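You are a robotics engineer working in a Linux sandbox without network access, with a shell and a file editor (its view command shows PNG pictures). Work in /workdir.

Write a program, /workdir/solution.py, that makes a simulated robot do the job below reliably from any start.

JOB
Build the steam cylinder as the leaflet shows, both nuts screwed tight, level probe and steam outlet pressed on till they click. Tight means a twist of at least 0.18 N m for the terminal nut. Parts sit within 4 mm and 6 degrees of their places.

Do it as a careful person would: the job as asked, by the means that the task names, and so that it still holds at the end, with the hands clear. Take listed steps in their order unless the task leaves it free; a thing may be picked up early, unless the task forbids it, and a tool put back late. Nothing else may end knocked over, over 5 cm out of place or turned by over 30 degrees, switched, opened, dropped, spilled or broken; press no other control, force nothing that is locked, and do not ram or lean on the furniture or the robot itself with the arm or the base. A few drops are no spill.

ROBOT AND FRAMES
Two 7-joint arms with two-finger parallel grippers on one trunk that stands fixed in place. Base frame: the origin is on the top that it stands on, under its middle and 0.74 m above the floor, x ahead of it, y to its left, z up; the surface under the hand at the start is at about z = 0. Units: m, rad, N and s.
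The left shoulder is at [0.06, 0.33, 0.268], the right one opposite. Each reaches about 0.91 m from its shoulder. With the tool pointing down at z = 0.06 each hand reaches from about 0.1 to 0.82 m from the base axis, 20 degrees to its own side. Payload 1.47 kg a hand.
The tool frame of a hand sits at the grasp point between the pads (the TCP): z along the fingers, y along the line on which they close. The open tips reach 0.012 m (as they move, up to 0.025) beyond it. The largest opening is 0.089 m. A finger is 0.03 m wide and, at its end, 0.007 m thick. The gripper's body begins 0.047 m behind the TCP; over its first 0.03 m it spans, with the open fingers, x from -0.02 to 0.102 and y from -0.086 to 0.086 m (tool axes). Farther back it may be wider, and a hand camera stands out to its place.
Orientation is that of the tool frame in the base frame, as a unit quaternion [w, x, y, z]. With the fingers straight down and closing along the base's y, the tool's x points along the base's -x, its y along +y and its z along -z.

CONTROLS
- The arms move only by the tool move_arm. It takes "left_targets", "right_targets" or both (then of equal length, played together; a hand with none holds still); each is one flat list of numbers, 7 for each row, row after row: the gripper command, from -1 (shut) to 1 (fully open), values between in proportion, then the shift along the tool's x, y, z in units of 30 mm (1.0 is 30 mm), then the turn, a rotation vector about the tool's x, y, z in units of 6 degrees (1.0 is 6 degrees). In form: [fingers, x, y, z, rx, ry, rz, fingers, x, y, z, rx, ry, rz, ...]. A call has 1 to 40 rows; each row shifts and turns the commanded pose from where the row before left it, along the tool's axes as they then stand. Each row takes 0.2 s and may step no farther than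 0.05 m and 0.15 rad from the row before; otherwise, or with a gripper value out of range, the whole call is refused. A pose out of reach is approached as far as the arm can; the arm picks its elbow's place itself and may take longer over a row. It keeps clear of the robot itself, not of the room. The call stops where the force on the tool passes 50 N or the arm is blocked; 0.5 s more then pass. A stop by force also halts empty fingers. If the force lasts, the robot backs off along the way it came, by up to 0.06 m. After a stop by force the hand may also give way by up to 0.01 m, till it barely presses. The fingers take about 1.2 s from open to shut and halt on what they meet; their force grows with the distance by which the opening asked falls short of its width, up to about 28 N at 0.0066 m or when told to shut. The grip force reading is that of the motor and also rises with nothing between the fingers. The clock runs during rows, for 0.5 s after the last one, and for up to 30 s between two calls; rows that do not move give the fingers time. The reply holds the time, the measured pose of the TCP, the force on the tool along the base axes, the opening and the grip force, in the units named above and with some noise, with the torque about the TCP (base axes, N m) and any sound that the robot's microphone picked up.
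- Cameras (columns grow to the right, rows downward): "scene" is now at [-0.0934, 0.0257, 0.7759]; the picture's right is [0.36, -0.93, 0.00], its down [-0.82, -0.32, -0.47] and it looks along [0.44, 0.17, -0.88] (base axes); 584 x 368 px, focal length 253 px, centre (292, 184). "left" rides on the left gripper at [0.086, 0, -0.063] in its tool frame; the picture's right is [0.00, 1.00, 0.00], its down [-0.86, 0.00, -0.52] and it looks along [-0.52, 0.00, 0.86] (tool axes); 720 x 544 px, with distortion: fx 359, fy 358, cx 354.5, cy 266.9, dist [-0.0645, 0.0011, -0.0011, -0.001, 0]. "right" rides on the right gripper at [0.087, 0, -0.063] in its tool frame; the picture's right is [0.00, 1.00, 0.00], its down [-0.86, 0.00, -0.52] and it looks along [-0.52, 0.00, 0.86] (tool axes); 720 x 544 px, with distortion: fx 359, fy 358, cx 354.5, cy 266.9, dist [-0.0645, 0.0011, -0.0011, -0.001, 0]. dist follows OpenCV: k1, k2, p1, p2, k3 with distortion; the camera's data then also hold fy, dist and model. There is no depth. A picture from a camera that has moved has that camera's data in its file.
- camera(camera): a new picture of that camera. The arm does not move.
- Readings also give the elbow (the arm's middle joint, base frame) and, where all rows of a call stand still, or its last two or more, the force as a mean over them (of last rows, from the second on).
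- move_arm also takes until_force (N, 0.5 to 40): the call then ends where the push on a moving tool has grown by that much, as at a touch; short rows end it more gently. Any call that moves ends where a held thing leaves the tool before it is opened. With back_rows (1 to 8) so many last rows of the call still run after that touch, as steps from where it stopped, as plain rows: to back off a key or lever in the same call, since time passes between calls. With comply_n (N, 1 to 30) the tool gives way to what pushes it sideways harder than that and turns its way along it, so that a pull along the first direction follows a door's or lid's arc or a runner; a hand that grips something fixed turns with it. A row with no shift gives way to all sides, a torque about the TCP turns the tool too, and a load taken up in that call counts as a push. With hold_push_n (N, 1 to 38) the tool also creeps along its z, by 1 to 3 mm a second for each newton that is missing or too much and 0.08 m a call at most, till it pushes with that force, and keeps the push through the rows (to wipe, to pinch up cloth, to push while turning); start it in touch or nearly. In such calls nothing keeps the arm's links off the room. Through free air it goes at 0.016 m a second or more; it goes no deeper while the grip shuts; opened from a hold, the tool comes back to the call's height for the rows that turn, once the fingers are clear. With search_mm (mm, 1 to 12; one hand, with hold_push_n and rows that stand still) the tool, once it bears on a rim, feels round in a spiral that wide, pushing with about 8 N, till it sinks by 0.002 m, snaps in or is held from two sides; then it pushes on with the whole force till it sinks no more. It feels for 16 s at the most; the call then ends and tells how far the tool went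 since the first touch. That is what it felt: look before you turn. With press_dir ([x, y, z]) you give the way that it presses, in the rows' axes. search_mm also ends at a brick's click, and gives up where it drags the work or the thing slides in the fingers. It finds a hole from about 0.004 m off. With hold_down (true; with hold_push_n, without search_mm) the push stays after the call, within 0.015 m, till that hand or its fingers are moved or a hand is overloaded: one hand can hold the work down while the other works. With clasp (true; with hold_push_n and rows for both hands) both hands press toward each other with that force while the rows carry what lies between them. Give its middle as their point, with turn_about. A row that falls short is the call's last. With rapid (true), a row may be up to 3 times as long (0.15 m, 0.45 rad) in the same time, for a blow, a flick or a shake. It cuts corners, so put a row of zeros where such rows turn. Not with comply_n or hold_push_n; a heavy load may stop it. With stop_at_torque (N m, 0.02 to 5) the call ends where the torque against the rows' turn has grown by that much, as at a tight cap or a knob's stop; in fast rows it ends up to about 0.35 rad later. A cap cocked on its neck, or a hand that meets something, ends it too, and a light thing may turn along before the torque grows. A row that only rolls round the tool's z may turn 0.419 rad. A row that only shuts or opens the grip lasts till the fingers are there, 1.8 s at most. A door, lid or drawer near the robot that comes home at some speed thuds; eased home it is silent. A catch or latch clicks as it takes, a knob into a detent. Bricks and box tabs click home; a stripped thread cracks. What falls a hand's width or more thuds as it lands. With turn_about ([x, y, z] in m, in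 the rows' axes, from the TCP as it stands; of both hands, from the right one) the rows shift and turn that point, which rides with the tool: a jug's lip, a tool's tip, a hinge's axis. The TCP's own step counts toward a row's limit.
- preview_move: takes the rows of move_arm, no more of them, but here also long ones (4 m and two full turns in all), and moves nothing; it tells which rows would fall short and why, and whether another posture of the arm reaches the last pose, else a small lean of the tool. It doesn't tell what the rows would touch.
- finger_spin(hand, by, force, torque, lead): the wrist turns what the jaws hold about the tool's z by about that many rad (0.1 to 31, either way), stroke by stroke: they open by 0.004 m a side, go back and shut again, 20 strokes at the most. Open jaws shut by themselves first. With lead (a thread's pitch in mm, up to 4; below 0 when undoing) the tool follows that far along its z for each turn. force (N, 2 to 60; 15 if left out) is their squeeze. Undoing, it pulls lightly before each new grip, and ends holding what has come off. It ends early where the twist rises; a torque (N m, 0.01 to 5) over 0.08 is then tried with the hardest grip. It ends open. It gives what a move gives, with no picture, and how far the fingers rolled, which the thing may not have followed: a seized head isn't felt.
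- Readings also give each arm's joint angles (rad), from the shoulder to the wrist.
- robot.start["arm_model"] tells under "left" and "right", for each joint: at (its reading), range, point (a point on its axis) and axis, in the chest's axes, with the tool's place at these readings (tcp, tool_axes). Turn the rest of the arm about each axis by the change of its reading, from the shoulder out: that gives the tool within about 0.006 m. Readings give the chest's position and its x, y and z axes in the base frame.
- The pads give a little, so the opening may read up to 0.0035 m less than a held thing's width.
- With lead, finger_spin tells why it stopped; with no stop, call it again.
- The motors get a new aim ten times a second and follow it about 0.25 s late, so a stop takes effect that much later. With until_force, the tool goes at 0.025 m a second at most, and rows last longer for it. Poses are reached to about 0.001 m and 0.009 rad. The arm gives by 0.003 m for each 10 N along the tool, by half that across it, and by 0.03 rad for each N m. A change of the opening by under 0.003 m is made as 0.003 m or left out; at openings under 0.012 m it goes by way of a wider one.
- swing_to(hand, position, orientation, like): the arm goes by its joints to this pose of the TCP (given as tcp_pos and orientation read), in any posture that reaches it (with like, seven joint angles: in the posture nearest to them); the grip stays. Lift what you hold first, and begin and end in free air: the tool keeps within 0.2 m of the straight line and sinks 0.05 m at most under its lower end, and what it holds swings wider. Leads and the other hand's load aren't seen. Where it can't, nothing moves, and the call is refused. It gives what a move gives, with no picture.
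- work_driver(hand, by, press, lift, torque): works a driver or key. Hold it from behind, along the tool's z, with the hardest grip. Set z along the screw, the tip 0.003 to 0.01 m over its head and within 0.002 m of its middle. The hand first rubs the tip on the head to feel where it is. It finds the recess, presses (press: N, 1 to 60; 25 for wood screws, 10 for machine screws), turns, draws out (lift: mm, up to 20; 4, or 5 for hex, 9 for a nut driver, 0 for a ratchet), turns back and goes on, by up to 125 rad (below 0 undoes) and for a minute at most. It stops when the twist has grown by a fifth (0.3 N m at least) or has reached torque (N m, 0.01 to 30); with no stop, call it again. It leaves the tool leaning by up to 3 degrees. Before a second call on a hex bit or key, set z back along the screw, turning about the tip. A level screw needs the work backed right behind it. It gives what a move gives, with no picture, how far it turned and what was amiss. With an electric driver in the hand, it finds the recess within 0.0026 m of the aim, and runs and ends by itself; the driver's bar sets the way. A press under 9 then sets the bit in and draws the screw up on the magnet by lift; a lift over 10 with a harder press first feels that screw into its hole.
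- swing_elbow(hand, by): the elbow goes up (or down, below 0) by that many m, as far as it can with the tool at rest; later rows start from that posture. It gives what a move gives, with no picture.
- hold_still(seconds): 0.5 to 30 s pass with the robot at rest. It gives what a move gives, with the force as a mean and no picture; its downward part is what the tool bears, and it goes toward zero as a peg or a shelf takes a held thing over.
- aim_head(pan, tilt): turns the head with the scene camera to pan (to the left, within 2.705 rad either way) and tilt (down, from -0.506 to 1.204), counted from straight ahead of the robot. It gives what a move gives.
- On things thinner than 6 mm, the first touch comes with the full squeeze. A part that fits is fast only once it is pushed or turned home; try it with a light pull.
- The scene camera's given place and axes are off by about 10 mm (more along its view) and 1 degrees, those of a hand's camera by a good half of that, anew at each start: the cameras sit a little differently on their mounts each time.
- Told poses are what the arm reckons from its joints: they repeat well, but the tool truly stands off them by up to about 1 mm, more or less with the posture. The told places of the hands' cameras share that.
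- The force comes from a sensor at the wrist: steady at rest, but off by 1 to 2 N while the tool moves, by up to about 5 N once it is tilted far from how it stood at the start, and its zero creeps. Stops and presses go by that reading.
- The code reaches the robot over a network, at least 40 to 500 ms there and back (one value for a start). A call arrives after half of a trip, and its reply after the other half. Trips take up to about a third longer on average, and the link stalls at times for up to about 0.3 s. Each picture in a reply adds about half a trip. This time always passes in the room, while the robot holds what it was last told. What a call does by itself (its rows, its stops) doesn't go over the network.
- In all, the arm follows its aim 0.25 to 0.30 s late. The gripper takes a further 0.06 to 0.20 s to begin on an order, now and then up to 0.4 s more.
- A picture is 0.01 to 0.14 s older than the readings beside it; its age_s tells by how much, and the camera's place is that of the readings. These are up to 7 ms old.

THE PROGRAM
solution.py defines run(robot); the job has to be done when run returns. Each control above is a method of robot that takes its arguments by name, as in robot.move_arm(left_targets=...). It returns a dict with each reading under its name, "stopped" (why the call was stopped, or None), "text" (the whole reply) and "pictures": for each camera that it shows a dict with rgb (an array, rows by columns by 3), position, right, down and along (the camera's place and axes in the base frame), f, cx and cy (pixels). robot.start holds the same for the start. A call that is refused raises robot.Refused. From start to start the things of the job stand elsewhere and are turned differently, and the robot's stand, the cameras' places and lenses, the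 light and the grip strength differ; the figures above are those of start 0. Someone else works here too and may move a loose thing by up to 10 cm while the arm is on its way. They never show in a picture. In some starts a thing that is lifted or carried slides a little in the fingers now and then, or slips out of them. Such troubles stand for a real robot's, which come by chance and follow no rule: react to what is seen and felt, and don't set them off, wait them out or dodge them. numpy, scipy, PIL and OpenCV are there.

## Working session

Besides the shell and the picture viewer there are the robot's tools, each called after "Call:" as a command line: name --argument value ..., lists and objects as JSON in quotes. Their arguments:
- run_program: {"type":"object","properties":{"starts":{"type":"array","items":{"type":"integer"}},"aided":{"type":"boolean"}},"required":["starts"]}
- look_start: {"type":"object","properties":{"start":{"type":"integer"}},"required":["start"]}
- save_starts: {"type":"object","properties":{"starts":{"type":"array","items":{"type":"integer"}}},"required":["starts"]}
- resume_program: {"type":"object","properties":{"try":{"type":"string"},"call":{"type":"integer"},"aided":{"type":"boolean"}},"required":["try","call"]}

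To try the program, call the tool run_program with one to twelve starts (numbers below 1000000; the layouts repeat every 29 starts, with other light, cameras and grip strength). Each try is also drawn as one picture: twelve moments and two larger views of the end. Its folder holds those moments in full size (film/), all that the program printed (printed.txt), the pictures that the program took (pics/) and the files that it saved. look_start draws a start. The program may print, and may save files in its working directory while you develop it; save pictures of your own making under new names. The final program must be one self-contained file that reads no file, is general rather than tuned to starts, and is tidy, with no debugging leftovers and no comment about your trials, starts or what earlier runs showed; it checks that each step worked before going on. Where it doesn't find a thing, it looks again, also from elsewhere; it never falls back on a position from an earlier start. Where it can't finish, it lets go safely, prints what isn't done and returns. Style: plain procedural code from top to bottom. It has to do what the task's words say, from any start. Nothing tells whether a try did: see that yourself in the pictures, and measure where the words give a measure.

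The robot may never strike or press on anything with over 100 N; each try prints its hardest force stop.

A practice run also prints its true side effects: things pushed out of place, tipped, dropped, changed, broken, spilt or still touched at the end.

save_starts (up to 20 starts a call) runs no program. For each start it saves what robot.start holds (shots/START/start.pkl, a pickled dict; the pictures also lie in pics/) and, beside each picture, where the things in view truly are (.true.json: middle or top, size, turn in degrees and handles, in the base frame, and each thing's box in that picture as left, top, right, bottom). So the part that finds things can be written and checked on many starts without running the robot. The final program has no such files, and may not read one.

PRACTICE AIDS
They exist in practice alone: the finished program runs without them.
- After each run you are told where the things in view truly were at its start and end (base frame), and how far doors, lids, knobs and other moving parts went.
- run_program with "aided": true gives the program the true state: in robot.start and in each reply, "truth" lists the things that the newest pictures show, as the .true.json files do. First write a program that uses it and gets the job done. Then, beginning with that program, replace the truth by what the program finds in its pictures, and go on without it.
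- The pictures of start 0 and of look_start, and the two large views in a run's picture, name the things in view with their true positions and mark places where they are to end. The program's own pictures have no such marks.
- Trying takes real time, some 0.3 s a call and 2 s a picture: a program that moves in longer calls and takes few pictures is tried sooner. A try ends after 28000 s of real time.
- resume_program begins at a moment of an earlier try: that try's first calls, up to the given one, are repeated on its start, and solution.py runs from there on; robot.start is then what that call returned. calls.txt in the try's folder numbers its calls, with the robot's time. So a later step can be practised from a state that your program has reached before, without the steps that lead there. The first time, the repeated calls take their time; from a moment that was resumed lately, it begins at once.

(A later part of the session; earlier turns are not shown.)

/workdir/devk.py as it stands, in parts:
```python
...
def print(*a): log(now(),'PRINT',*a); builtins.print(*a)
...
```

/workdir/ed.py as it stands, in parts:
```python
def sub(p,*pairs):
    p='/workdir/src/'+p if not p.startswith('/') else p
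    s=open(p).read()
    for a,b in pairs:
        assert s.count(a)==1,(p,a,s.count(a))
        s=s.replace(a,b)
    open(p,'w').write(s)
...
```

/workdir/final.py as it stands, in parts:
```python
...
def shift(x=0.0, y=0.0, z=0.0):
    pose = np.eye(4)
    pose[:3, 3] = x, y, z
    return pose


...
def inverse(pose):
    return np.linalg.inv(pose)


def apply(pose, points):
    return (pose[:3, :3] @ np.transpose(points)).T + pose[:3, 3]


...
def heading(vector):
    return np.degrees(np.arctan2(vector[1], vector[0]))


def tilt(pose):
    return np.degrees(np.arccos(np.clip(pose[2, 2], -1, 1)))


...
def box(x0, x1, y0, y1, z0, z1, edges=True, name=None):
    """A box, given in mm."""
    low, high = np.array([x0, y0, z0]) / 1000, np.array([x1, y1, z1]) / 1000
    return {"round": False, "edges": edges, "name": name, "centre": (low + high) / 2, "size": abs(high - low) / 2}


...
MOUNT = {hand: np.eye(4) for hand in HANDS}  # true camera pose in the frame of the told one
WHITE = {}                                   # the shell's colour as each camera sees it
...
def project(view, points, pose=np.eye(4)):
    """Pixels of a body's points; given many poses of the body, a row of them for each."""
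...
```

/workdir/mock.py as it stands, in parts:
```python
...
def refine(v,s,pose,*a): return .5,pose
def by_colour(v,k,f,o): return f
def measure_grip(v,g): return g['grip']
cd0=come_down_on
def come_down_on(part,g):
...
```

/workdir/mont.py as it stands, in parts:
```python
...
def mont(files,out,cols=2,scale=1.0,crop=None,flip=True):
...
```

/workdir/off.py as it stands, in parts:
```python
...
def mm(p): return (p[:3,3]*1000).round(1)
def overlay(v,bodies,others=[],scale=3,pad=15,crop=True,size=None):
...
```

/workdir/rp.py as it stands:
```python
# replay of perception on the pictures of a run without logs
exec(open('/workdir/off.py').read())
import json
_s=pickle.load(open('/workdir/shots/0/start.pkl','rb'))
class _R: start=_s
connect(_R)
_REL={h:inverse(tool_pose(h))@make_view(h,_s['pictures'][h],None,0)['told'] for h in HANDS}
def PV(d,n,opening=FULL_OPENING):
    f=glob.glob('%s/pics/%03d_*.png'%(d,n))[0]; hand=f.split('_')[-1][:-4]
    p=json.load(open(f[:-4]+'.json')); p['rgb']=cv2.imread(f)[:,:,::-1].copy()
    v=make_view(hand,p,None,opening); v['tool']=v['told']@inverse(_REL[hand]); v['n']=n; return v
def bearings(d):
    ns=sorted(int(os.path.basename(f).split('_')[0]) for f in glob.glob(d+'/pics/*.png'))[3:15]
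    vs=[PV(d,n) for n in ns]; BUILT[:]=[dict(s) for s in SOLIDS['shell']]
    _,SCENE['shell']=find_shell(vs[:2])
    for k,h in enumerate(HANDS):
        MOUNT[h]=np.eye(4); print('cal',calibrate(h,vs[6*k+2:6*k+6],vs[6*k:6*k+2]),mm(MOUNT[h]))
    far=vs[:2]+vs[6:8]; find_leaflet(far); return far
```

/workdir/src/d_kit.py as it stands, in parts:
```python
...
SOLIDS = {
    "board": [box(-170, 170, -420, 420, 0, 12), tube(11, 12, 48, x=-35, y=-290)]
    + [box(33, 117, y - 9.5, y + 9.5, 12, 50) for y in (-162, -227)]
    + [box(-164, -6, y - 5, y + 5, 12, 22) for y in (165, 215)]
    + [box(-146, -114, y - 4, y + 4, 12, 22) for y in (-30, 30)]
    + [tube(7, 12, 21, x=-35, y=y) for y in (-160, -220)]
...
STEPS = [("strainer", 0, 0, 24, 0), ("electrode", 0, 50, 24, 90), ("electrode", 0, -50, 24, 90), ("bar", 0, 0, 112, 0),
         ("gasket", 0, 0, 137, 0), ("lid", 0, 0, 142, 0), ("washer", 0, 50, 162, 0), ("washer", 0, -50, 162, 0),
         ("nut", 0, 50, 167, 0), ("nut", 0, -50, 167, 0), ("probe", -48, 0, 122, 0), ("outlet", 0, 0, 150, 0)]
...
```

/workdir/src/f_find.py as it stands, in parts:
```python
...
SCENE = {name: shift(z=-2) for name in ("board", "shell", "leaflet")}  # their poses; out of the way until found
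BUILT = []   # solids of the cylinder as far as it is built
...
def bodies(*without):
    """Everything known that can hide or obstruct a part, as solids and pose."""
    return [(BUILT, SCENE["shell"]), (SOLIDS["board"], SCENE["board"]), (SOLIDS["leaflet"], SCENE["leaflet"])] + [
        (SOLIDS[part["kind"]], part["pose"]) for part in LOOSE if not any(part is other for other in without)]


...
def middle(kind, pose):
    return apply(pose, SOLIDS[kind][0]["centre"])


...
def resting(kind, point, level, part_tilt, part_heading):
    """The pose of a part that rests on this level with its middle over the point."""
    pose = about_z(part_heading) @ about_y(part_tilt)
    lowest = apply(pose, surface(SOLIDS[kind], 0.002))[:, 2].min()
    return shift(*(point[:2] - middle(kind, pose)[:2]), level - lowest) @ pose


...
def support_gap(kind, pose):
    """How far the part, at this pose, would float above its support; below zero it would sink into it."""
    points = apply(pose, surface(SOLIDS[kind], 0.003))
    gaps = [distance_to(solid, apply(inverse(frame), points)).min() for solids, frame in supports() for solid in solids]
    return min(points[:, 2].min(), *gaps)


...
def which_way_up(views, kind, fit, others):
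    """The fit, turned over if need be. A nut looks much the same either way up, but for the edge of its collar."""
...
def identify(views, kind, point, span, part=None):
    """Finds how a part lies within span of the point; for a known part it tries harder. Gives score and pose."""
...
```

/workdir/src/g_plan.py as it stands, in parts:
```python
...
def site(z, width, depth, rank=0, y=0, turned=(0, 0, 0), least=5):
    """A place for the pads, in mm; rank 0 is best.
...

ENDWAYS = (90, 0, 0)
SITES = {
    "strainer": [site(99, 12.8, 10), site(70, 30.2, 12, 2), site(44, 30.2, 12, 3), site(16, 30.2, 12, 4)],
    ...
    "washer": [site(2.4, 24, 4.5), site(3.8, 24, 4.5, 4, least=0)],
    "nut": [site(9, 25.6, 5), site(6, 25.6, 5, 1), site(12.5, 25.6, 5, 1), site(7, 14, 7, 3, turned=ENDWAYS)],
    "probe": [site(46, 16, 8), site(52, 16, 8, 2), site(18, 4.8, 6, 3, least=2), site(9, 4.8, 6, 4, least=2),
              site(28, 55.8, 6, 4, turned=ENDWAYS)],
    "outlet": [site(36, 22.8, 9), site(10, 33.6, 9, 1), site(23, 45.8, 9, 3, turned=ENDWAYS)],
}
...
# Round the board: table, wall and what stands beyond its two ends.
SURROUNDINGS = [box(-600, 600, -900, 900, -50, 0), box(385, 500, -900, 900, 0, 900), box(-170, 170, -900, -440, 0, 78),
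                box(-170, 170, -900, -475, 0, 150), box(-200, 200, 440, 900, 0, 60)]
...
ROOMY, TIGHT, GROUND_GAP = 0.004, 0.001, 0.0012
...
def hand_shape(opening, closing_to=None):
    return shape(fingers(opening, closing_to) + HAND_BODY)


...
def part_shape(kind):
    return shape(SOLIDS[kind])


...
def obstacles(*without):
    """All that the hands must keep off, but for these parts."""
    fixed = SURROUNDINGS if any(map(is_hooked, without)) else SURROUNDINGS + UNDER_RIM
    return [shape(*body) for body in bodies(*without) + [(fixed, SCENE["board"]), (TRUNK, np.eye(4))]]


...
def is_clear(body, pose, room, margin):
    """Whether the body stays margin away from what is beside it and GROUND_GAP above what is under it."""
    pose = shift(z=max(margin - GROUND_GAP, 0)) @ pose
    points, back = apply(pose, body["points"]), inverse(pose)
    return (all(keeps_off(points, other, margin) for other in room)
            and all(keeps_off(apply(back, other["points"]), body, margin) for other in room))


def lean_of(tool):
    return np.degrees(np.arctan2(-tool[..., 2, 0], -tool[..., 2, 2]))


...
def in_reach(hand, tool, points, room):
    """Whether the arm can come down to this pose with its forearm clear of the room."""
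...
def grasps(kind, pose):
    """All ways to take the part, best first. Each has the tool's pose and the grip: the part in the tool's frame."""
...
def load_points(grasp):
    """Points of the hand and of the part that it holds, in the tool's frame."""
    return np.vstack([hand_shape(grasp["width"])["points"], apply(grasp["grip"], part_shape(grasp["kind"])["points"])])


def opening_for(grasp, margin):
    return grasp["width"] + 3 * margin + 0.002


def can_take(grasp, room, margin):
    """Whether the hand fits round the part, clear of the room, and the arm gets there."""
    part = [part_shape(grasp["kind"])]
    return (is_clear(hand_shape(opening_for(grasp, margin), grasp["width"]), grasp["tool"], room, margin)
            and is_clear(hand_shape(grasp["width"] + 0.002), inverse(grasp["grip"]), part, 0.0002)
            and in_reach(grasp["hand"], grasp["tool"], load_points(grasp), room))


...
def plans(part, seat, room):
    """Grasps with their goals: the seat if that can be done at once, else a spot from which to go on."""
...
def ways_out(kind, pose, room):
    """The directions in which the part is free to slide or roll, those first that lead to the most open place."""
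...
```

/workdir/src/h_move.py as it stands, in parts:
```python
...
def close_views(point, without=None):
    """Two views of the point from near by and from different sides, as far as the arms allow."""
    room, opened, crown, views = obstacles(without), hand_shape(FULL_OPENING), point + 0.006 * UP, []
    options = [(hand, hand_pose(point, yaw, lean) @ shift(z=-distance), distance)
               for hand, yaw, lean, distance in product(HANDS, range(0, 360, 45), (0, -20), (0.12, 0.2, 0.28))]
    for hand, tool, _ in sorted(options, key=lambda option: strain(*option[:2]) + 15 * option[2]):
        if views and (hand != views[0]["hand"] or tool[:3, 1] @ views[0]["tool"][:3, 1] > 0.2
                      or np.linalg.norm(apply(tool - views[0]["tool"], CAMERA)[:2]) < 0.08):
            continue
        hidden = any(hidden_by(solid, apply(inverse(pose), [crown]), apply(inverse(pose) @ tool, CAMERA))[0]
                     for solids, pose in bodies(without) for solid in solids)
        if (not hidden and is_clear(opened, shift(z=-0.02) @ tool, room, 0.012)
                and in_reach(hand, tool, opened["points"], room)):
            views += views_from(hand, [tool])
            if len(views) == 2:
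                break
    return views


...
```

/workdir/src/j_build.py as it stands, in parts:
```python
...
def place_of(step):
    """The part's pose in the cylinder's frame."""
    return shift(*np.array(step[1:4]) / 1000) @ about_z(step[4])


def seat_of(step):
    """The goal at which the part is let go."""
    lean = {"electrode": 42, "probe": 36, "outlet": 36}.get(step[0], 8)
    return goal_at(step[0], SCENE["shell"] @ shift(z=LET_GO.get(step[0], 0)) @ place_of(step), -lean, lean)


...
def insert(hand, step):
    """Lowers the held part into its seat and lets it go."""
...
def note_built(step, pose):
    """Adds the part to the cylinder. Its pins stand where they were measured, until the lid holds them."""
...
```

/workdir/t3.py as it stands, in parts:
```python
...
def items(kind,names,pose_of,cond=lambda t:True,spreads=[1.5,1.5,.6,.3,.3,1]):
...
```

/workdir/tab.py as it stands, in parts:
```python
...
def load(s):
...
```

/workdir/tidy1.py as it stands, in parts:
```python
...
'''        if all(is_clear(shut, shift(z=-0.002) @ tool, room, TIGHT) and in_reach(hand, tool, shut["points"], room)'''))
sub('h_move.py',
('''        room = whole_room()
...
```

View /workdir/o.png

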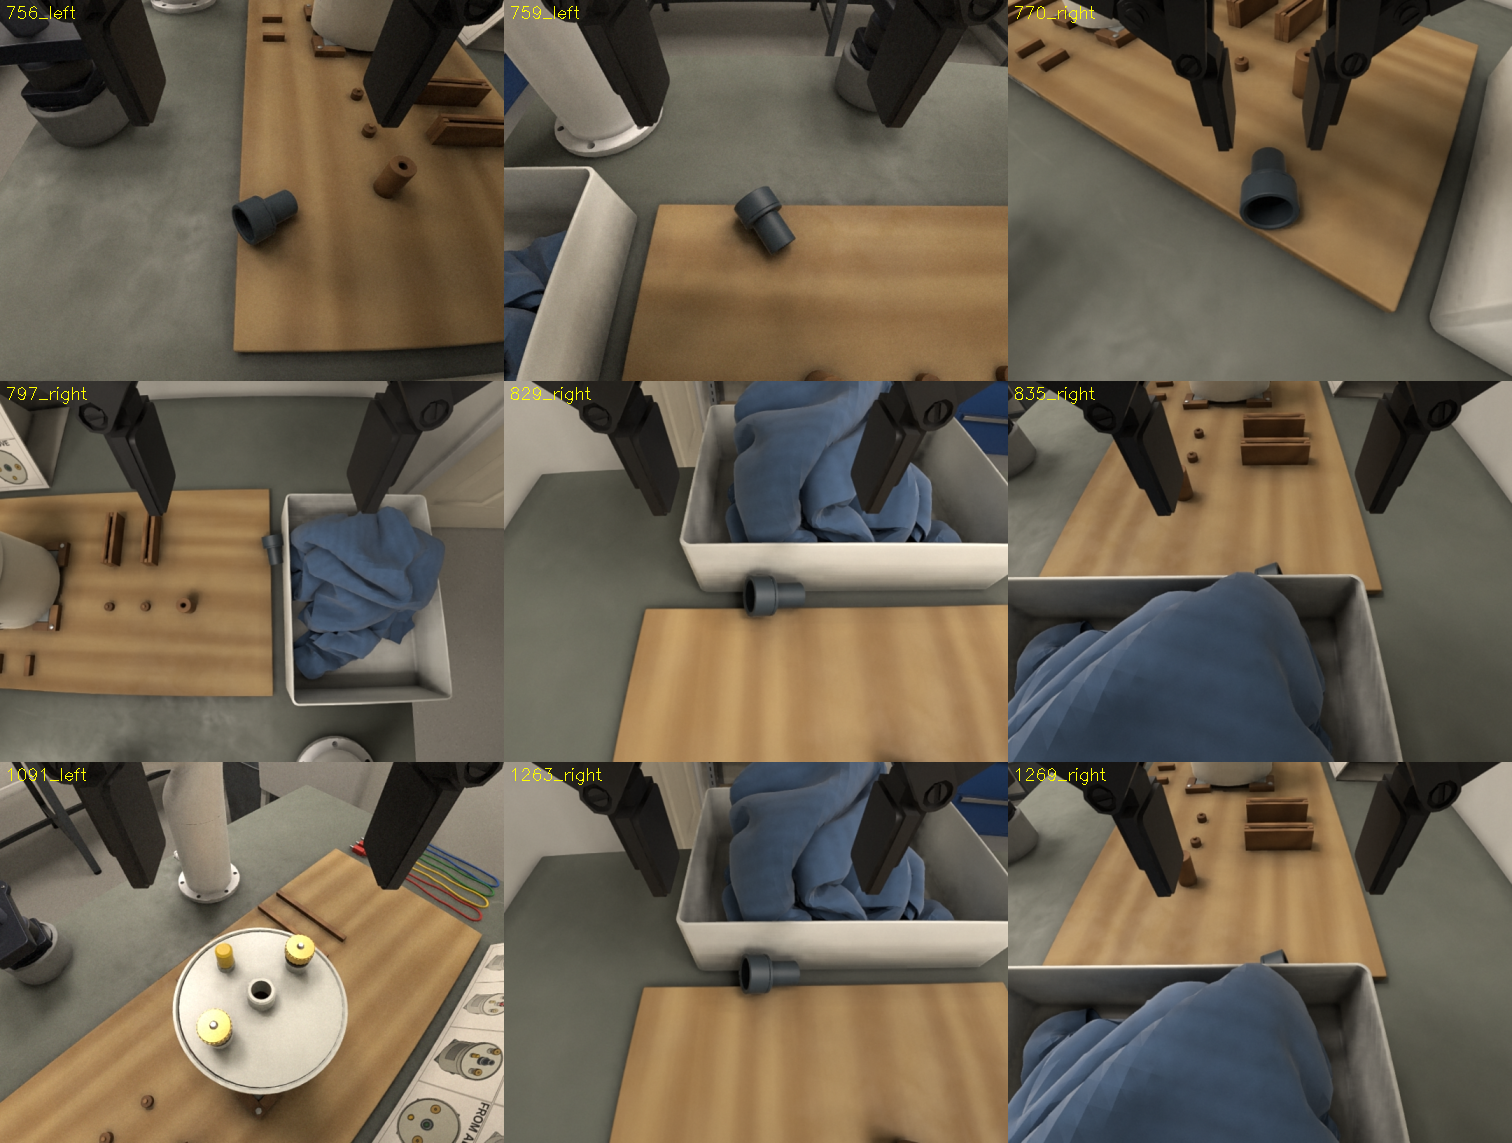

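```bash
cd /workdir; cat > t96.py <<'E'
exec(open('/workdir/rp.py').read())
d='runs/043_start261'
if not os.path.exists('st261.pkl'):
    bearings(d); pickle.dump((MOUNT,WHITE,SCENE),open('st261.pkl','wb'))
m,w,sc=pickle.load(open('st261.pkl','rb')); MOUNT.update(m); WHITE.update(w); SCENE.update(sc)
BUILT[:]=[dict(s) for s in SOLIDS['shell']]
for s in STEPS[:11]: note_built(s,SCENE['shell']@place_of(s))
print(mm(SCENE['board']),heading(SCENE['board'][:3,0]))
ims=[]
for ns in ([829,835],[829],[1263,1269],[1263]):
    vs=[PV(d,n) for n in ns]
    part=dict(kind='outlet',pose=resting('outlet',np.array([.41,-.245,0]),0.008,90,180))
    sc,pose=identify(vs,'outlet',middle(**part),.014,part)
    print(ns,sc,mm(pose),tilt(pose),heading(pose[:3,2]),support_gap('outlet',pose),(apply(pose,[0,0,.023])*1000))
    ims.append(overlay(vs[0],[(SOLIDS['outlet'],pose)],size=400))
    part['pose']=pose
    t=time.time(); p=next(plans(part,seat_of(STEPS[11]),obstacles(part)),None); print('plan',p and (p[0]['hand'],lean_of(p[0]['tool']),p[0]['width']),time.time()-t)
    pickle.dump(pose,open('p261.pkl','wb'))
mont(ims,'o.png',4,1,flip=False)
E
python3 t96.py; python3 - <<'E'
import sys; sys.path.insert(0,'/workdir')
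from tab import load
for L in range(29):
    th=load(L); sy=th['cylinder shell'][0]['centre'][1]
    print(L,sy,[(k,[round(v,3) for v in (t['centre'][0]-.355,t['centre'][1]-sy,t['centre'][2])],t['size'],t['yaw']) for k,ts in th.items() for t in ts if abs(t['centre'][1]-sy)>.43 and 'lead' not in k and 'shirt' not in k])
E
```

```text
cal 0.655790795998463 [ 4.  -3.   3.2]
cal 0.6419974634096002 [  2.8  -4.5 -14.9]
[353.7 182.1   0. ] 0.08172866048784481
[829, 835] 0.31526854852643516 [ 429.4 -240.5   33.7] 108.80907398167668 -170.1673677861872 0.0007429238433708067 [ 407.94 -244.25   26.27]
plan None 28.644821405410767
[829] 0.49737705432995966 [ 429.1 -242.1   30.4] 107.63242526584901 -170.57970431639387 -0.0011313369377605187 [ 407.44 -245.66   23.43]
plan None 27.10953950881958
[1263, 1269] 0.18443766846148937 [ 422.6 -238.    35.2] 123.94741229462808 -89.12871248301389 0.00014326892576069228 [ 422.9  -257.06   22.32]
plan ('right', np.float64(15.000000000000021), 0.033600000000000005) 13.25194239616394
[1263] 0.4802314887769018 [ 429.3 -242.    30.2] 107.04242562566421 -170.987438824757 -0.0013328988652525683 [ 407.58 -245.41   23.49]
plan None 29.03436851501465
0 0.18 []
1 0.13 []
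2 0.18 []
3 0.18 [('white laundry tote', [-0.02, -0.546, 0.038], [0.29, 0.212, 0.075], -180.0)]
4 0.23 []
5 0.13 [('white laundry tote', [-0.02, -0.546, 0.038], [0.29, 0.212, 0.075], -180.0)]
6 0.18 []
7 0.18 []
8 0.18 []
9 0.18 [('white laundry tote', [-0.02, -0.546, 0.038], [0.29, 0.212, 0.075], -180.0)]
10 0.08 []
11 0.08 []
12 0.18 []
13 0.18 []
14 0.08 [('white laundry tote', [-0.02, -0.546, 0.038], [0.29, 0.212, 0.075], -180.0)]
15 0.13 [('white laundry tote', [-0.02, -0.546, 0.038], [0.29, 0.212, 0.075], -180.0)]
16 0.13 [('white laundry tote', [-0.02, -0.546, 0.038], [0.29, 0.212, 0.075], -180.0)]
17 0.08 []
18 0.18 [('white laundry tote', [-0.02, -0.546, 0.038], [0.29, 0.212, 0.075], -180.0)]
19 0.18 []
20 0.23 []
21 0.18 [('white laundry tote', [-0.02, -0.546, 0.038], [0.29, 0.212, 0.075], -180.0)]
22 0.18 []
23 0.18 [('white laundry tote', [-0.02, -0.546, 0.038], [0.29, 0.212, 0.075], -180.0)]
24 0.18 []
25 0.18 [('white laundry tote', [-0.02, -0.546, 0.038], [0.29, 0.212, 0.075], -180.0)]
26 0.18 []
27 0.18 []
28 0.18 []
```

View /workdir/o.png

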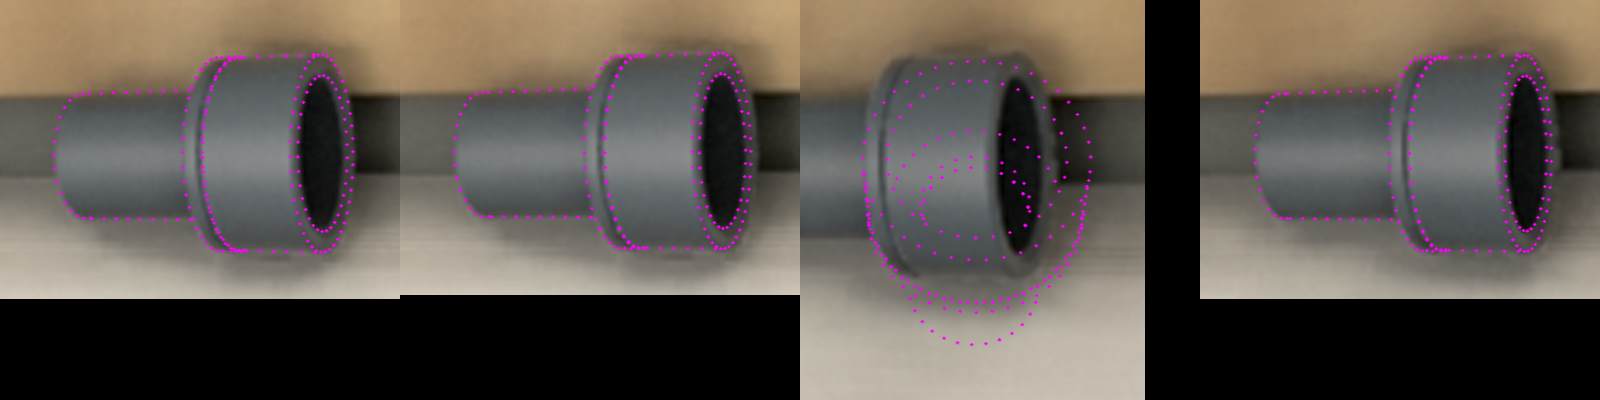

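```bash
cd /workdir; cat > t97.py <<'E'
exec(open('/workdir/rp.py').read())
m,w,sc=pickle.load(open('st261.pkl','rb')); MOUNT.update(m); WHITE.update(w); SCENE.update(sc)
BUILT[:]=[dict(s) for s in SOLIDS['shell']]
for s in STEPS[:11]: note_built(s,SCENE['shell']@place_of(s))
pose=pickle.load(open('p261.pkl','rb')); part=dict(kind='outlet',pose=pose); room=obstacles(part)
for MOST_SLOPE in (.28,.35):
    gs=grasps('outlet',pose); print(MOST_SLOPE,len(gs))
    for g in gs:
        for margin in (ROOMY,TIGHT):
            if can_take(g,room,margin): print('  ',g['hand'],g['width'],round(lean_of(g['tool'])),round(heading(g['tool'][:3,1])-90),margin,round(g['cost'],1),mm(g['pad'])); break
    t=time.time(); p=next(plans(part,seat_of(STEPS[11]),room),None); print('plan',p and (p[0]['hand'],lean_of(p[0]['tool']),p[0]['width'],mm(p[1]['pose']),tilt(p[1]['pose'])),time.time()-t)
print(ways_out('outlet',pose,room))
E
python3 t97.py; grep -n "MOST_SLOPE" src/*; cat mc.py | head -60
```

```text
0.28 800
plan None 30.415947437286377
0.35 842
plan None 30.77616834640503
[]
src/g_plan.py:30:MOST_SLOPE = 0.28  # of the line on which the fingers close
src/g_plan.py:177:        if abs(frame[2, 1]) > MOST_SLOPE or fingerprint(facing) in tried:
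src/g_plan.py:222:    tools = tools[(abs(tools[:, 2, 1]) < MOST_SLOPE) & (lean_of(tools) > lowest) & (lean_of(tools) < highest)]
# planner coverage for parts moved by up to 10 cm; usage: mc.py seed count [kinds]
from cov import *
import sys,time
KINDS={'strainer':0,'bar':3,'gasket':4,'lid':5,'washer':6,'nut':8,'probe':10,'outlet':11,'electrode':1}
def case(seed,kinds=None,lying=False):
    rng=np.random.default_rng(seed)
    while True:
        lay=int(rng.integers(29)); kind=rng.choice(kinds or ['strainer','strainer','bar','gasket','lid','washer','nut','nut','probe','probe','probe','outlet','outlet']); i=KINDS[kind]
        part=setup(lay,i); c=middle(**part); r=rng.uniform(0,.17 if kind=='electrode' else .1); a=rng.uniform(0,360)
        c=c+apply(about_z(a),[r,0,0]); tl=tilt(part['pose'])
        tl={'probe':90,'outlet':101,'nut':0 if tl<90 else 180,'strainer':90 if tl>45 or rng.random()<.5 else 0,'electrode':86}.get(kind,0)
        for level in (BOARD_TOP,0):
            pose=resting(kind,c,level,tl,rng.uniform(0,360)); pts=apply(pose,part_shape(kind)['points']); loc=apply(inverse(SCENE['board']),middle(kind,pose))
            on=(abs(loc[:2])<(.168,.418)).all()
            if on==(level>0) and is_clear(part_shape(kind),shift(z=.002)@pose,obstacles(part),0.0005):
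                part['pose']=pose; return lay,i,part
if __name__=='__main__':
    for seed in range(int(sys.argv[1]),int(sys.argv[1])+int(sys.argv[2])):
        lay,i,part=case(seed,sys.argv[3:]); t=time.time(); p=plan(i,part)
        m=middle(**part); print(seed,'lay',lay,part['kind'],(m*1000).round(),'rel',((m-SCENE['shell'][:3,3])[:2]*1000).round(),'t%.0f h%.0f'%(tilt(part['pose']),heading(part['pose'][:3,2] if tilt(part['pose'])>45 else part['pose'][:3,0])),show(p) or 'NONE','%.0fs'%(time.time()-t),flush=True)
```

```bash
cd /workdir; cat > t97.py <<'E'
exec(open('/workdir/rp.py').read())
m,w,sc=pickle.load(open('st261.pkl','rb')); MOUNT.update(m); WHITE.update(w); SCENE.update(sc)
BUILT[:]=[dict(s) for s in SOLIDS['shell']]
for s in STEPS[:11]: note_built(s,SCENE['shell']@place_of(s))
pose=pickle.load(open('p261.pkl','rb')); part=dict(kind='outlet',pose=pose); room=obstacles(part)
MOST_SLOPE=.35
print('rel',apply(inverse(SCENE['board']),apply(pose,[[0,0,0],[0,0,.023],[0,0,.046]]))*1000)
for g in grasps('outlet',pose):
    if abs(g['width']-.0458)<1e-4:
        margin=TIGHT; hs=hand_shape(opening_for(g,margin),g['width'])
        print('  ',g['hand'],round(lean_of(g['tool'])),round(heading(g['tool'][:3,1])-90),mm(g['pad']),[is_clear(hs,g['tool'],[r],margin) for r in room],is_clear(hand_shape(g['width']+.002),inverse(g['grip']),[part_shape('outlet')],.0002),in_reach(g['hand'],g['tool'],load_points(g),room))
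E
python3 t97.py | grep -v left; cat cov.py
```

```text
rel [[  75.04 -424.16   30.23]
 [  53.32 -427.57   23.49]
 [  31.59 -430.99   16.75]]
   right 0 -261 [ 0.   0.  14.2] [True, False, True, False, True] True False
   right 0 -261 [ 0.   0.  18.7] [True, False, True, False, True] True False
   right 0 -261 [-8.   0.  14.2] [True, True, True, False, True] True False
   right 0 -261 [ 8.   0.  14.2] [True, False, True, False, True] True False
   right 15 -261 [ 0.  0. 15.] [True, False, True, False, True] True True
   right -15 -261 [ 0.  0. 15.] [True, False, True, False, True] True True
   right 0 -261 [-8.   0.  18.7] [True, True, True, False, True] True False
   right 0 -261 [ 8.   0.  18.7] [True, False, True, False, True] True False
   right -15 -261 [-8.   0.  14.2] [True, True, True, False, True] True True
   right 15 -261 [ 8.   0.  14.2] [True, False, True, False, True] True True
   right 25 -261 [ 0.   0.  17.2] [True, True, True, False, True] True True
   right 15 -261 [-8.   0.  17.2] [True, True, True, False, True] True True
   right -15 -261 [ 8.   0.  17.2] [True, False, True, False, True] True True
   right 25 -261 [ 8.   0.  14.2] [True, False, True, False, True] True True
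   right -30 -261 [-4.   0.  15.9] [True, False, True, False, True] True True
   right 33 -261 [ 4.   0.  16.3] [True, True, True, False, True] True True
   right -30 -261 [-8.   0.  14.2] [True, True, True, False, True] True True
   right 33 -261 [ 8.   0.  14.2] [True, False, True, False, True] True True
   right -45 -261 [-4.   0.  17.5] [True, False, True, False, True] True False
   right -45 -261 [-8.   0.  14.2] [True, True, True, False, True] True False
   right -68 -261 [-8.   0.  14.2] [True, False, True, False, True] True False
# planner coverage helpers on the true layouts
from off import *
from tab import load
from collections import Counter
st=pickle.load(open('/workdir/shots/0/start.pkl','rb')); ROBOT.update(now=dict(st)); ROBOT['arms']={h:arm_model(st['arm_model'][h]) for h in HANDS}
src=open('/workdir/t8h.py').read(); exec(src[src.index('NAMES='):src.index('def setup')])
TH={}
def setup(lay,upto):
    th=TH.get(lay) or TH.setdefault(lay,load(lay)); sh=th['cylinder shell'][0]['centre']
    SCENE['shell']=SCENE['board']=shift(*sh[:2]); lf=th.get('cylinder leaflet'); SCENE['leaflet']=shift(sh[0]+.188,lf[0]['centre'][1] if lf else sh[1]+.22,.005)@about_y(30); BUILT[:]=[dict(s) for s in SOLIDS['shell']]; FAILED.clear()
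    LOOSE[:]=[{'kind':k,'pose':true_pose(k,t)} for k,n in NAMES.items() for t in th.get(n,[])]
    for i,step in enumerate(STEPS):
        part=min((p for p in LOOSE if p['kind']==step[0]),key=lambda p:tilt(p['pose']),default=None)
        if i==upto: return part
        LOOSE[:]=[p for p in LOOSE if p is not part]; note_built(step,SCENE['shell']@place_of(step))
def why(g,margin,room):
    h,tool=g['hand'],g['tool']
    if not is_clear(hand_shape(g["width"] + 0.002), inverse(g["grip"]), [part_shape(g["kind"])], 0.0002): return 'self'
    hs=hand_shape(opening_for(g, margin), g["width"])
    for i,o in enumerate(room):
        if not is_clear(hs,tool,[o],margin): return {0:'shell',1:'board',2:'leaflet',len(room)-1:'trunk',len(room)-2:'surr'}.get(i,'part')
    pts=load_points(g)
    if posture(h,tool) is None: return 'post'
    if not is_possible(h,tool,pts): return 'other'
    if not is_possible(h, raised(shift(z=0.09) @ tool, pts, OVER_STUDS + 0.025),pts): return "high"
    if not in_reach(h,tool,pts,room): return 'reach'
    return 'OK'
def explain(part):
    room=obstacles(part); c={}
    for g in grasps(part['kind'],part['pose']):
        c.setdefault((round(g['width']*1000),round(lean_of(g['tool']))),Counter())[g['hand'][0]+':'+why(g,TIGHT,room)]+=1
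    for k in sorted(c): print('  ',k,dict(c[k]))
def plan(i,part): return next(plans(part,seat_of(STEPS[i]),obstacles(part)),None)
def show(p): return p and '%s y%.0f l%.0f w%.1f open%.0f pad%s -> %s t%.0f'%(p[0]['hand'],heading(p[0]['tool'][:3,1])-90,lean_of(p[0]['tool']),p[0]['width']*1000,p[0]['opening']*1000,mm(p[0]['pad']),mm(p[1]['pose']),tilt(p[1]['pose']))
def jitter(part,rng,s=.001,a=2):
    c=middle(part['kind'],part['pose']); part['pose']=shift(*rng.normal(0,s,2))@shift(*c)@about_z(rng.normal(0,a))@shift(*-c)@part['pose']
```

```bash
cd /workdir; cat > t98.py <<'E'
exec(open('/workdir/rp.py').read())
m,w,sc=pickle.load(open('st261.pkl','rb')); MOUNT.update(m); WHITE.update(w); SCENE.update(sc)
d='runs/043_start261'; ims=[]
for n in (829,756,770,759):
    v=PV(d,n); im=v['lens']['rgb'][:,:,::-1].copy(); im=cv2.resize(im,None,fx=2,fy=2,interpolation=cv2.INTER_CUBIC)
    for (y,z),c in {(-.44,.075):(0,0,255),(-.445,0):(0,255,0),(-.45,0):(255,0,0),(-.455,0):(255,0,255)}.items():
        P=project(v,apply(SCENE['board'],[[x,y,z] for x in np.arange(-.17,.13,.01)]))
        for u in P: cv2.circle(im,tuple(int(round(((k+.5)*2-.5)*16)) for k in u),24,c,-1,cv2.LINE_AA,4)
    ims.append(im)
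mont([ims[0][350:800,:],ims[3][200:650,:]],'o.png',1,1,flip=False)
E
python3 t98.py
```

```text
(no output)
```

View /workdir/o.png

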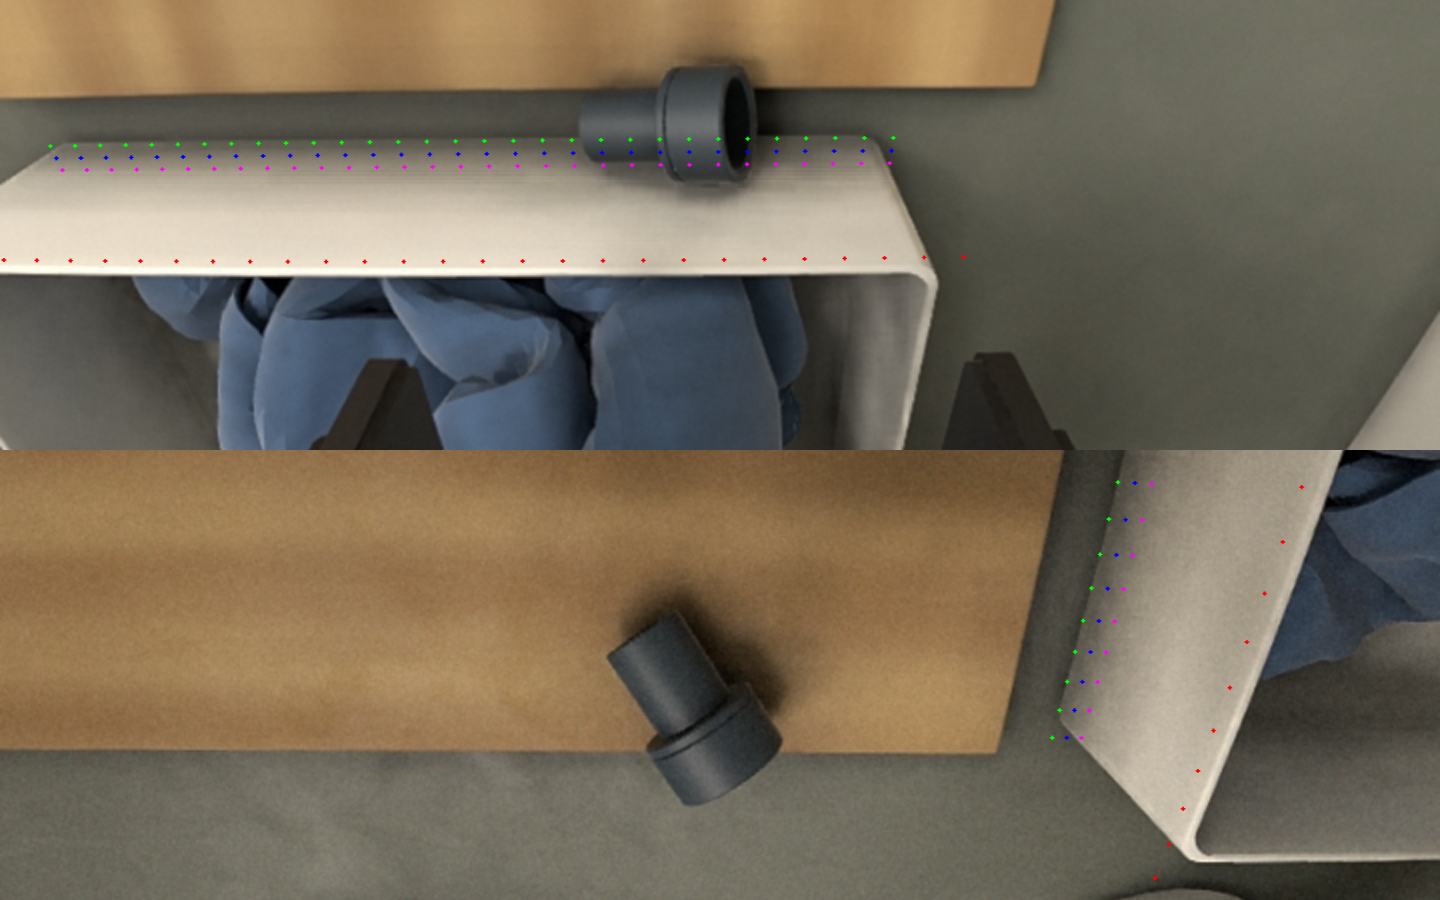

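```bash
cd /workdir; cat ed.py; cat devres.py; cat mkres.sh; cat loader.py; cat devk.py
```

```text
def sub(p,*pairs):
    p='/workdir/src/'+p if not p.startswith('/') else p
    s=open(p).read()
    for a,b in pairs:
        assert s.count(a)==1,(p,a,s.count(a))
        s=s.replace(a,b)
    open(p,'w').write(s)
def redef(p,name,new):
    """replaces a top level function"""
    import re
    p='/workdir/src/'+p; s=open(p).read()
    i=s.index('def %s('%name); m=re.search(r'\n\n\n(?=\S)',s[i:]); j=i+m.start() if m else len(s)
    s=s[:i]+new.strip('\n')+s[j:] if new.strip() else s[:i].rstrip('\n')+s[j:]
    open(p,'w').write(s.rstrip('\n')+'\n')
# practice only: goes on from a saved step of an earlier try
def run(robot):
    connect(robot)
    m,w,sc,b,lo,aim,op=pickle.load(open(STATEFILE,'rb')); MOUNT.update(m); WHITE.update(w); SCENE.update(sc); BUILT[:]=b; LOOSE[:]=lo
    done,setbacks=int(STATEFILE[-6:-4]),1
    try:
        while done<LAST and setbacks<4:
            try: do_step(done,setbacks>0); done,setbacks=done+1,0
            except Trouble as t: setbacks+=1; print('Setback:',t)
        let_go()
    except Exception: log(traceback.format_exc())
    print('done',done)
# mkres.sh 039_start1065 02 4
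sed "s#'/workdir/devk.py'#'/workdir/devk.py','/workdir/devres.py'#; s#SAVE=True#SAVE=True; STATEFILE='/workdir/runs/$1/state$2.pkl'; LAST=$3#" loader.py > solution.py
import glob
SAVE=True
for f in sorted(glob.glob('/workdir/src/*.py'))+['/workdir/devk.py']: exec(compile(open(f).read(),f,'exec'))
# dev logging wrapped round the solution's functions
import pickle, builtins, time, traceback
def log(*a): builtins.print(*a,file=open('log.txt','a'))
def r1(v,k=1000): return np.round(np.array(v)*k,1).tolist()
def now(): return '%6.1f %4.0f #%d'%(ROBOT['now']['time_s'],time.process_time(),NCALL[0])
PRESS=[]; NCALL=[0]; TRUTH={}; NPIC=[0]
HH={'strainer':108,'electrode':160,'bar':10,'gasket':5,'lid':24,'washer':5,'nut':14,'probe':56,'outlet':46}
def compare(kind,pose):
    c=apply(pose,[0,0,HH[kind]/2000]); ts=[t for t in TRUTH.get('last',[]) if kind in t['name']]
    o='%s %s t%.1f h%.0f'%(kind,r1(c),tilt(pose),heading(pose[:3,2] if 20<tilt(pose)<160 else pose[:3,0]))
    if not ts: return o
    t=min(ts,key=lambda t:np.linalg.norm(c-t['centre']))
    return o+' ERR %s true t%d y%d'%(r1(c-t['centre']),t['tilt'],t['yaw'])
def wrap(name,after=None,before=None):
    f=globals()[name]
    def g(*a,**k):
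        if before: before(*a,**k)
        r=f(*a,**k)
        if after: after(r,*a,**k)
        return r
    globals()[name]=g
def a_call(r,control,**k):
    NCALL[0]+=1
    if r.get('truth') and r.get('pictures'): TRUTH['last']=r['truth']
    h=k.get('hand') or k.get('camera') or ('left' if 'left_targets' in k else 'right')
    t=[l for l in r['text'].split('\n') if l.strip() and not l.startswith(('left_','right_','chest','head','time_s','left joints','right joints'))]
    t=' | '.join(t).replace('the force on the tool changed by as much as was asked; the commanded pose now lies on the row\'s line, as far along as the tool got','TOUCH')
    if control=='camera': builtins.print(now(),'camera',h,file=open('calls.log','a')); return
    line=(now(),control[:5],h[0],{a:b for a,b in k.items() if a in('until_force','hold_push_n','search_mm')} or '','p',r1(r[h+'_tcp_pos']),'y%.0f l%.0f'%(heading(tool_pose(h)[:3,1])-90,lean_of(tool_pose(h))),'q',np.round(np.degrees(r[h+'_joint angles'])).astype(int).tolist(),'F',r[h+'_wrist_force'],'w',r[h+'_gripper_width'],t[:300])
    builtins.print(*line,file=open('calls.log','a'))
    if 'stop_at_torque' in k: PRESS[:]=PRESS[-1:]+[r[h+'_wrist_force']]; t+=' before %s'%PRESS[0]; line+=(PRESS[0],)
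    if 'left the tool' in t and PICKT[1]: log(now(),'  DROP',PICKT[1]['kind'],'%.1f s after pick at'%(r['time_s']-PICKT[0]),r1(PICKT[1]['tool'][:3,3]),'now',r1(r[h+'_tcp_pos']),control,'thud' in t); return
    if 'hold_push_n' in k or 'heard' in t or control=='finger_spin' or (r['stopped'] and 'TOUCH' not in t): log('   ',*line)
wrap('call',a_call)
def a_look(v,hand):
    v['n']=NPIC[0]=NPIC[0]+1
    if SAVE: pickle.dump(dict(pic=v['lens'],hand=hand,tool=v['tool'],w=v['opening'],truth=TRUTH.get('last'),state=(MOUNT,WHITE,SCENE,BUILT,LOOSE,HELD)),open('v%03d.pkl'%v['n'],'wb'))
wrap('look',a_look)
def vs(views): return 'v'+','.join(str(v['n']) for v in views)
wrap('calibrate',lambda r,h,a,b:log(now(),'cal',h,'%.2f'%r,r1(SCENE['shell'][:3,3]),'%.1f'%heading(SCENE['shell'][:3,0]),r1(MOUNT[h][:3,3])))
wrap('take_stock',lambda r,k,v=None:log(now(),'stock',len(LOOSE),'of',len(k),' '.join('%s%s t%.0f'%(p['kind'][0],np.round(middle(p['kind'],p['pose'])[:2]*1000).astype(int).tolist(),tilt(p['pose'])) for p in LOOSE)))
LEAD=[0]
leads0=leads
def leads(v,k,c):
    for i,(s,p) in enumerate(leads0(v,k,c)):
        if s<SURE or i>=c: log(now(),'  lead',i,vs(v),'%.2f'%s,compare(k,p))
        yield s,p
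wrap('identify',lambda r,v,k,*a:len(a)<3 or log(now(),'  identify',vs(v),'%.2f'%r[0],compare(k,r[1]) if r[1] is not None else None))
def kind_of(solids): return next((k for k in HH if SOLIDS[k] is solids),None)
INSEAT=[0]
wrap('find_seated',lambda r,s:(INSEAT.__setitem__(0,0),log(now(),'  seated',SEAT[-1][0] if SEAT else None,'%.2f'%max([0]+[x[1] for x in SEAT]),None if r is None else 'dz %.1f '%((r-place_of(s))[2,3]*1000)+compare(s[0],r))),lambda s:(INSEAT.__setitem__(0,1),SEAT.clear()))
SEAT=[]
wrap('by_colour',lambda r,v,*a:INSEAT[0] and SEAT.append((vs(v),r[0])))
wrap('follow',lambda r,v,s,p,*a:kind_of(s) and not INSEAT[0] and log(now(),'  follow',vs(v),'%.2f'%r[0],'d',r1(middle(kind_of(s),r[1])-middle(kind_of(s),p)),compare(kind_of(s),r[1])))
wrap('come_down_on',lambda r,p,g:r or log(now(),'  UNREACHABLE'),lambda p,g:log(now(),'  grasp',g['hand'],'y%.0f l%.0f'%(heading(g['tool'][:3,1])-90,lean_of(g['tool'])),r1(g['tool'][:3,3]),'w',g.get('width'),'open %.4f'%g['opening'],'pad',r1(g['pad'][:3,3]) if 'pad' in g else ''))
BEST=[]
wrap('refine',lambda r,*a:BEST.append(round(r[0],2)))
def a_grip(r,v,g):
    d=inverse(g['pad'])@r@inverse(g['planned'])@g['pad']
    log(now(),'  grip',vs([v]),max(BEST+[0]),'d',r1(d[:3,3]),r1(turn_vector(d),57.3),'w',v['opening'],compare(g['kind'],v['tool']@r),'PRIOR',compare(g['kind'],v['tool']@g['grip']).split('ERR')[-1].split('true')[0])
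wrap('measure_grip',a_grip,lambda *a:BEST.clear())
wrap('review_cylinder',lambda r,v,o:log(now(),'  review',vs(v),r1(SCENE['shell'][:3,3]),'%.1f'%heading(SCENE['shell'][:3,0]),' '.join(s['name'][0]+str(r1(s['centre'][:2])) for s in BUILT if s['name'] in PINS and not s.get('held')),[t['centre'] for t in TRUTH.get('last',[]) if 'shell' in t['name']]))
wrap('sink',lambda r,h,g,l:log(now(),'  sink',r,'dz %.1f'%((tool_pose(h)[2,3]-l)*1000),'F',reading(h,'wrist_force')))
wrap('lay_down',None,lambda h,s:log(now(),'  lay down at',r1(s['pose'][:3,3]),'t%.0f'%tilt(s['pose'])))
def b_step(i,again):
    step=STEPS[i]
    pickle.dump((MOUNT,WHITE,SCENE,BUILT,LOOSE,AIM,OPENING),open('state%02d.pkl'%STEPS.index(step),'wb')); log(now(),'STEP',STEPS.index(step),step[0])
wrap('do_step',None,b_step)
def reachable(hand, goal):
    t=ROBOT["robot"].preview_move(**rows_to(hand, goal, 0.04))["text"]
    if "every row is in reach" not in t: log(now(),'  PREVIEW',hand,r1(goal[:3,3]),'y%.0f l%.0f'%(heading(goal[:3,1])-90,lean_of(goal)),t[:300].replace('\n',' '))
    return "every row is in reach" in t
wrap('swing',lambda r,h,g:r or log(now(),'  NOSWING',h,r1(g[:3,3]),'y%.0f l%.0f'%(heading(g[:3,1])-90,lean_of(g))))
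PICKT=[0,None]
wrap('pick',lambda r,p,g:PICKT.__setitem__(slice(0,2),[ROBOT['now']['time_s'],g]))
def print(*a): log(now(),'PRINT',*a); builtins.print(*a)
run0=run
def run(robot):
    try: run0(robot)
    except Exception: log(traceback.format_exc()); builtins.print('CRASH')
```

```bash
cd /workdir
python3 - <<'E'
from ed import *
sub('g_plan.py',
('ENDWAYS = (90, 0, 0)\n','ENDWAYS = ((90, 0, 0), (-90, 0, 0))\n'),
('''site(12.5, 25.6, 5, 1), site(7, 14, 7, 3, turned=ENDWAYS)],''','''site(12.5, 25.6, 5, 1)]
    + [site(7, 14, 7, 3, turned=way) for way in ENDWAYS],'''),
('''site(9, 4.8, 6, 4, least=2),
              site(28, 55.8, 6, 4, turned=ENDWAYS)],''','''site(9, 4.8, 6, 4, least=2)]
    + [site(28, 55.8, 6, 4, turned=way) for way in ENDWAYS],'''),
('''site(10, 33.6, 9, 1), site(23, 45.8, 9, 3, turned=ENDWAYS)],''','''site(10, 33.6, 9, 1)] + [site(23, 45.8, 9, 3, turned=way) for way in ENDWAYS],'''),
('MOST_SLOPE = 0.28','MOST_SLOPE = 0.35'),
('box(-170, 170, -900, -440, 0, 78)','box(-170, 170, -900, -443, 0, 78)'))
sub('h_move.py',
('for solids, pose in bodies(without) for solid in solids)','for solids, pose in bodies(without) + [(SURROUNDINGS, SCENE["board"])] for solid in solids)'))
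sub('/workdir/mock.py',('def by_colour(v,k,f,o): return f\n','def by_colour(v,k,f,o): return f\ndef which_way_up(v,k,f,o): return f\n'))
E
cat > t97.py <<'E'
exec(open('/workdir/rp.py').read())
m,w,sc=pickle.load(open('st261.pkl','rb')); MOUNT.update(m); WHITE.update(w); SCENE.update(sc)
BUILT[:]=[dict(s) for s in SOLIDS['shell']]
for s in STEPS[:11]: note_built(s,SCENE['shell']@place_of(s))
pickle.dump((MOUNT,WHITE,SCENE,BUILT,[],{}, {}),open('runs/043_start261/state11.pkl','wb'))
pose=pickle.load(open('p261.pkl','rb')); part=dict(kind='outlet',pose=pose); room=obstacles(part)
for pose in (pose,shift(0,.0012,.003)@pose):
    part['pose']=pose
    gs=grasps('outlet',pose); print(MOST_SLOPE,len(gs))
    for g in gs:
        for margin in (ROOMY,TIGHT):
            if can_take(g,room,margin): print('  ',g['hand'],g['width'],round(lean_of(g['tool'])),round(heading(g['tool'][:3,1])-90),margin,round(g['cost'],1),mm(g['pad'])); break
    t=time.time(); p=next(plans(part,seat_of(STEPS[11]),room),None); print('plan',p and (p[0]['hand'],lean_of(p[0]['tool']),p[0]['width'],mm(p[1]['pose']),tilt(p[1]['pose'])),time.time()-t)
E
python3 t97.py
```

```text
0.35 884
plan None 30.561349630355835
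0.35 904
plan None 31.877714157104492
```

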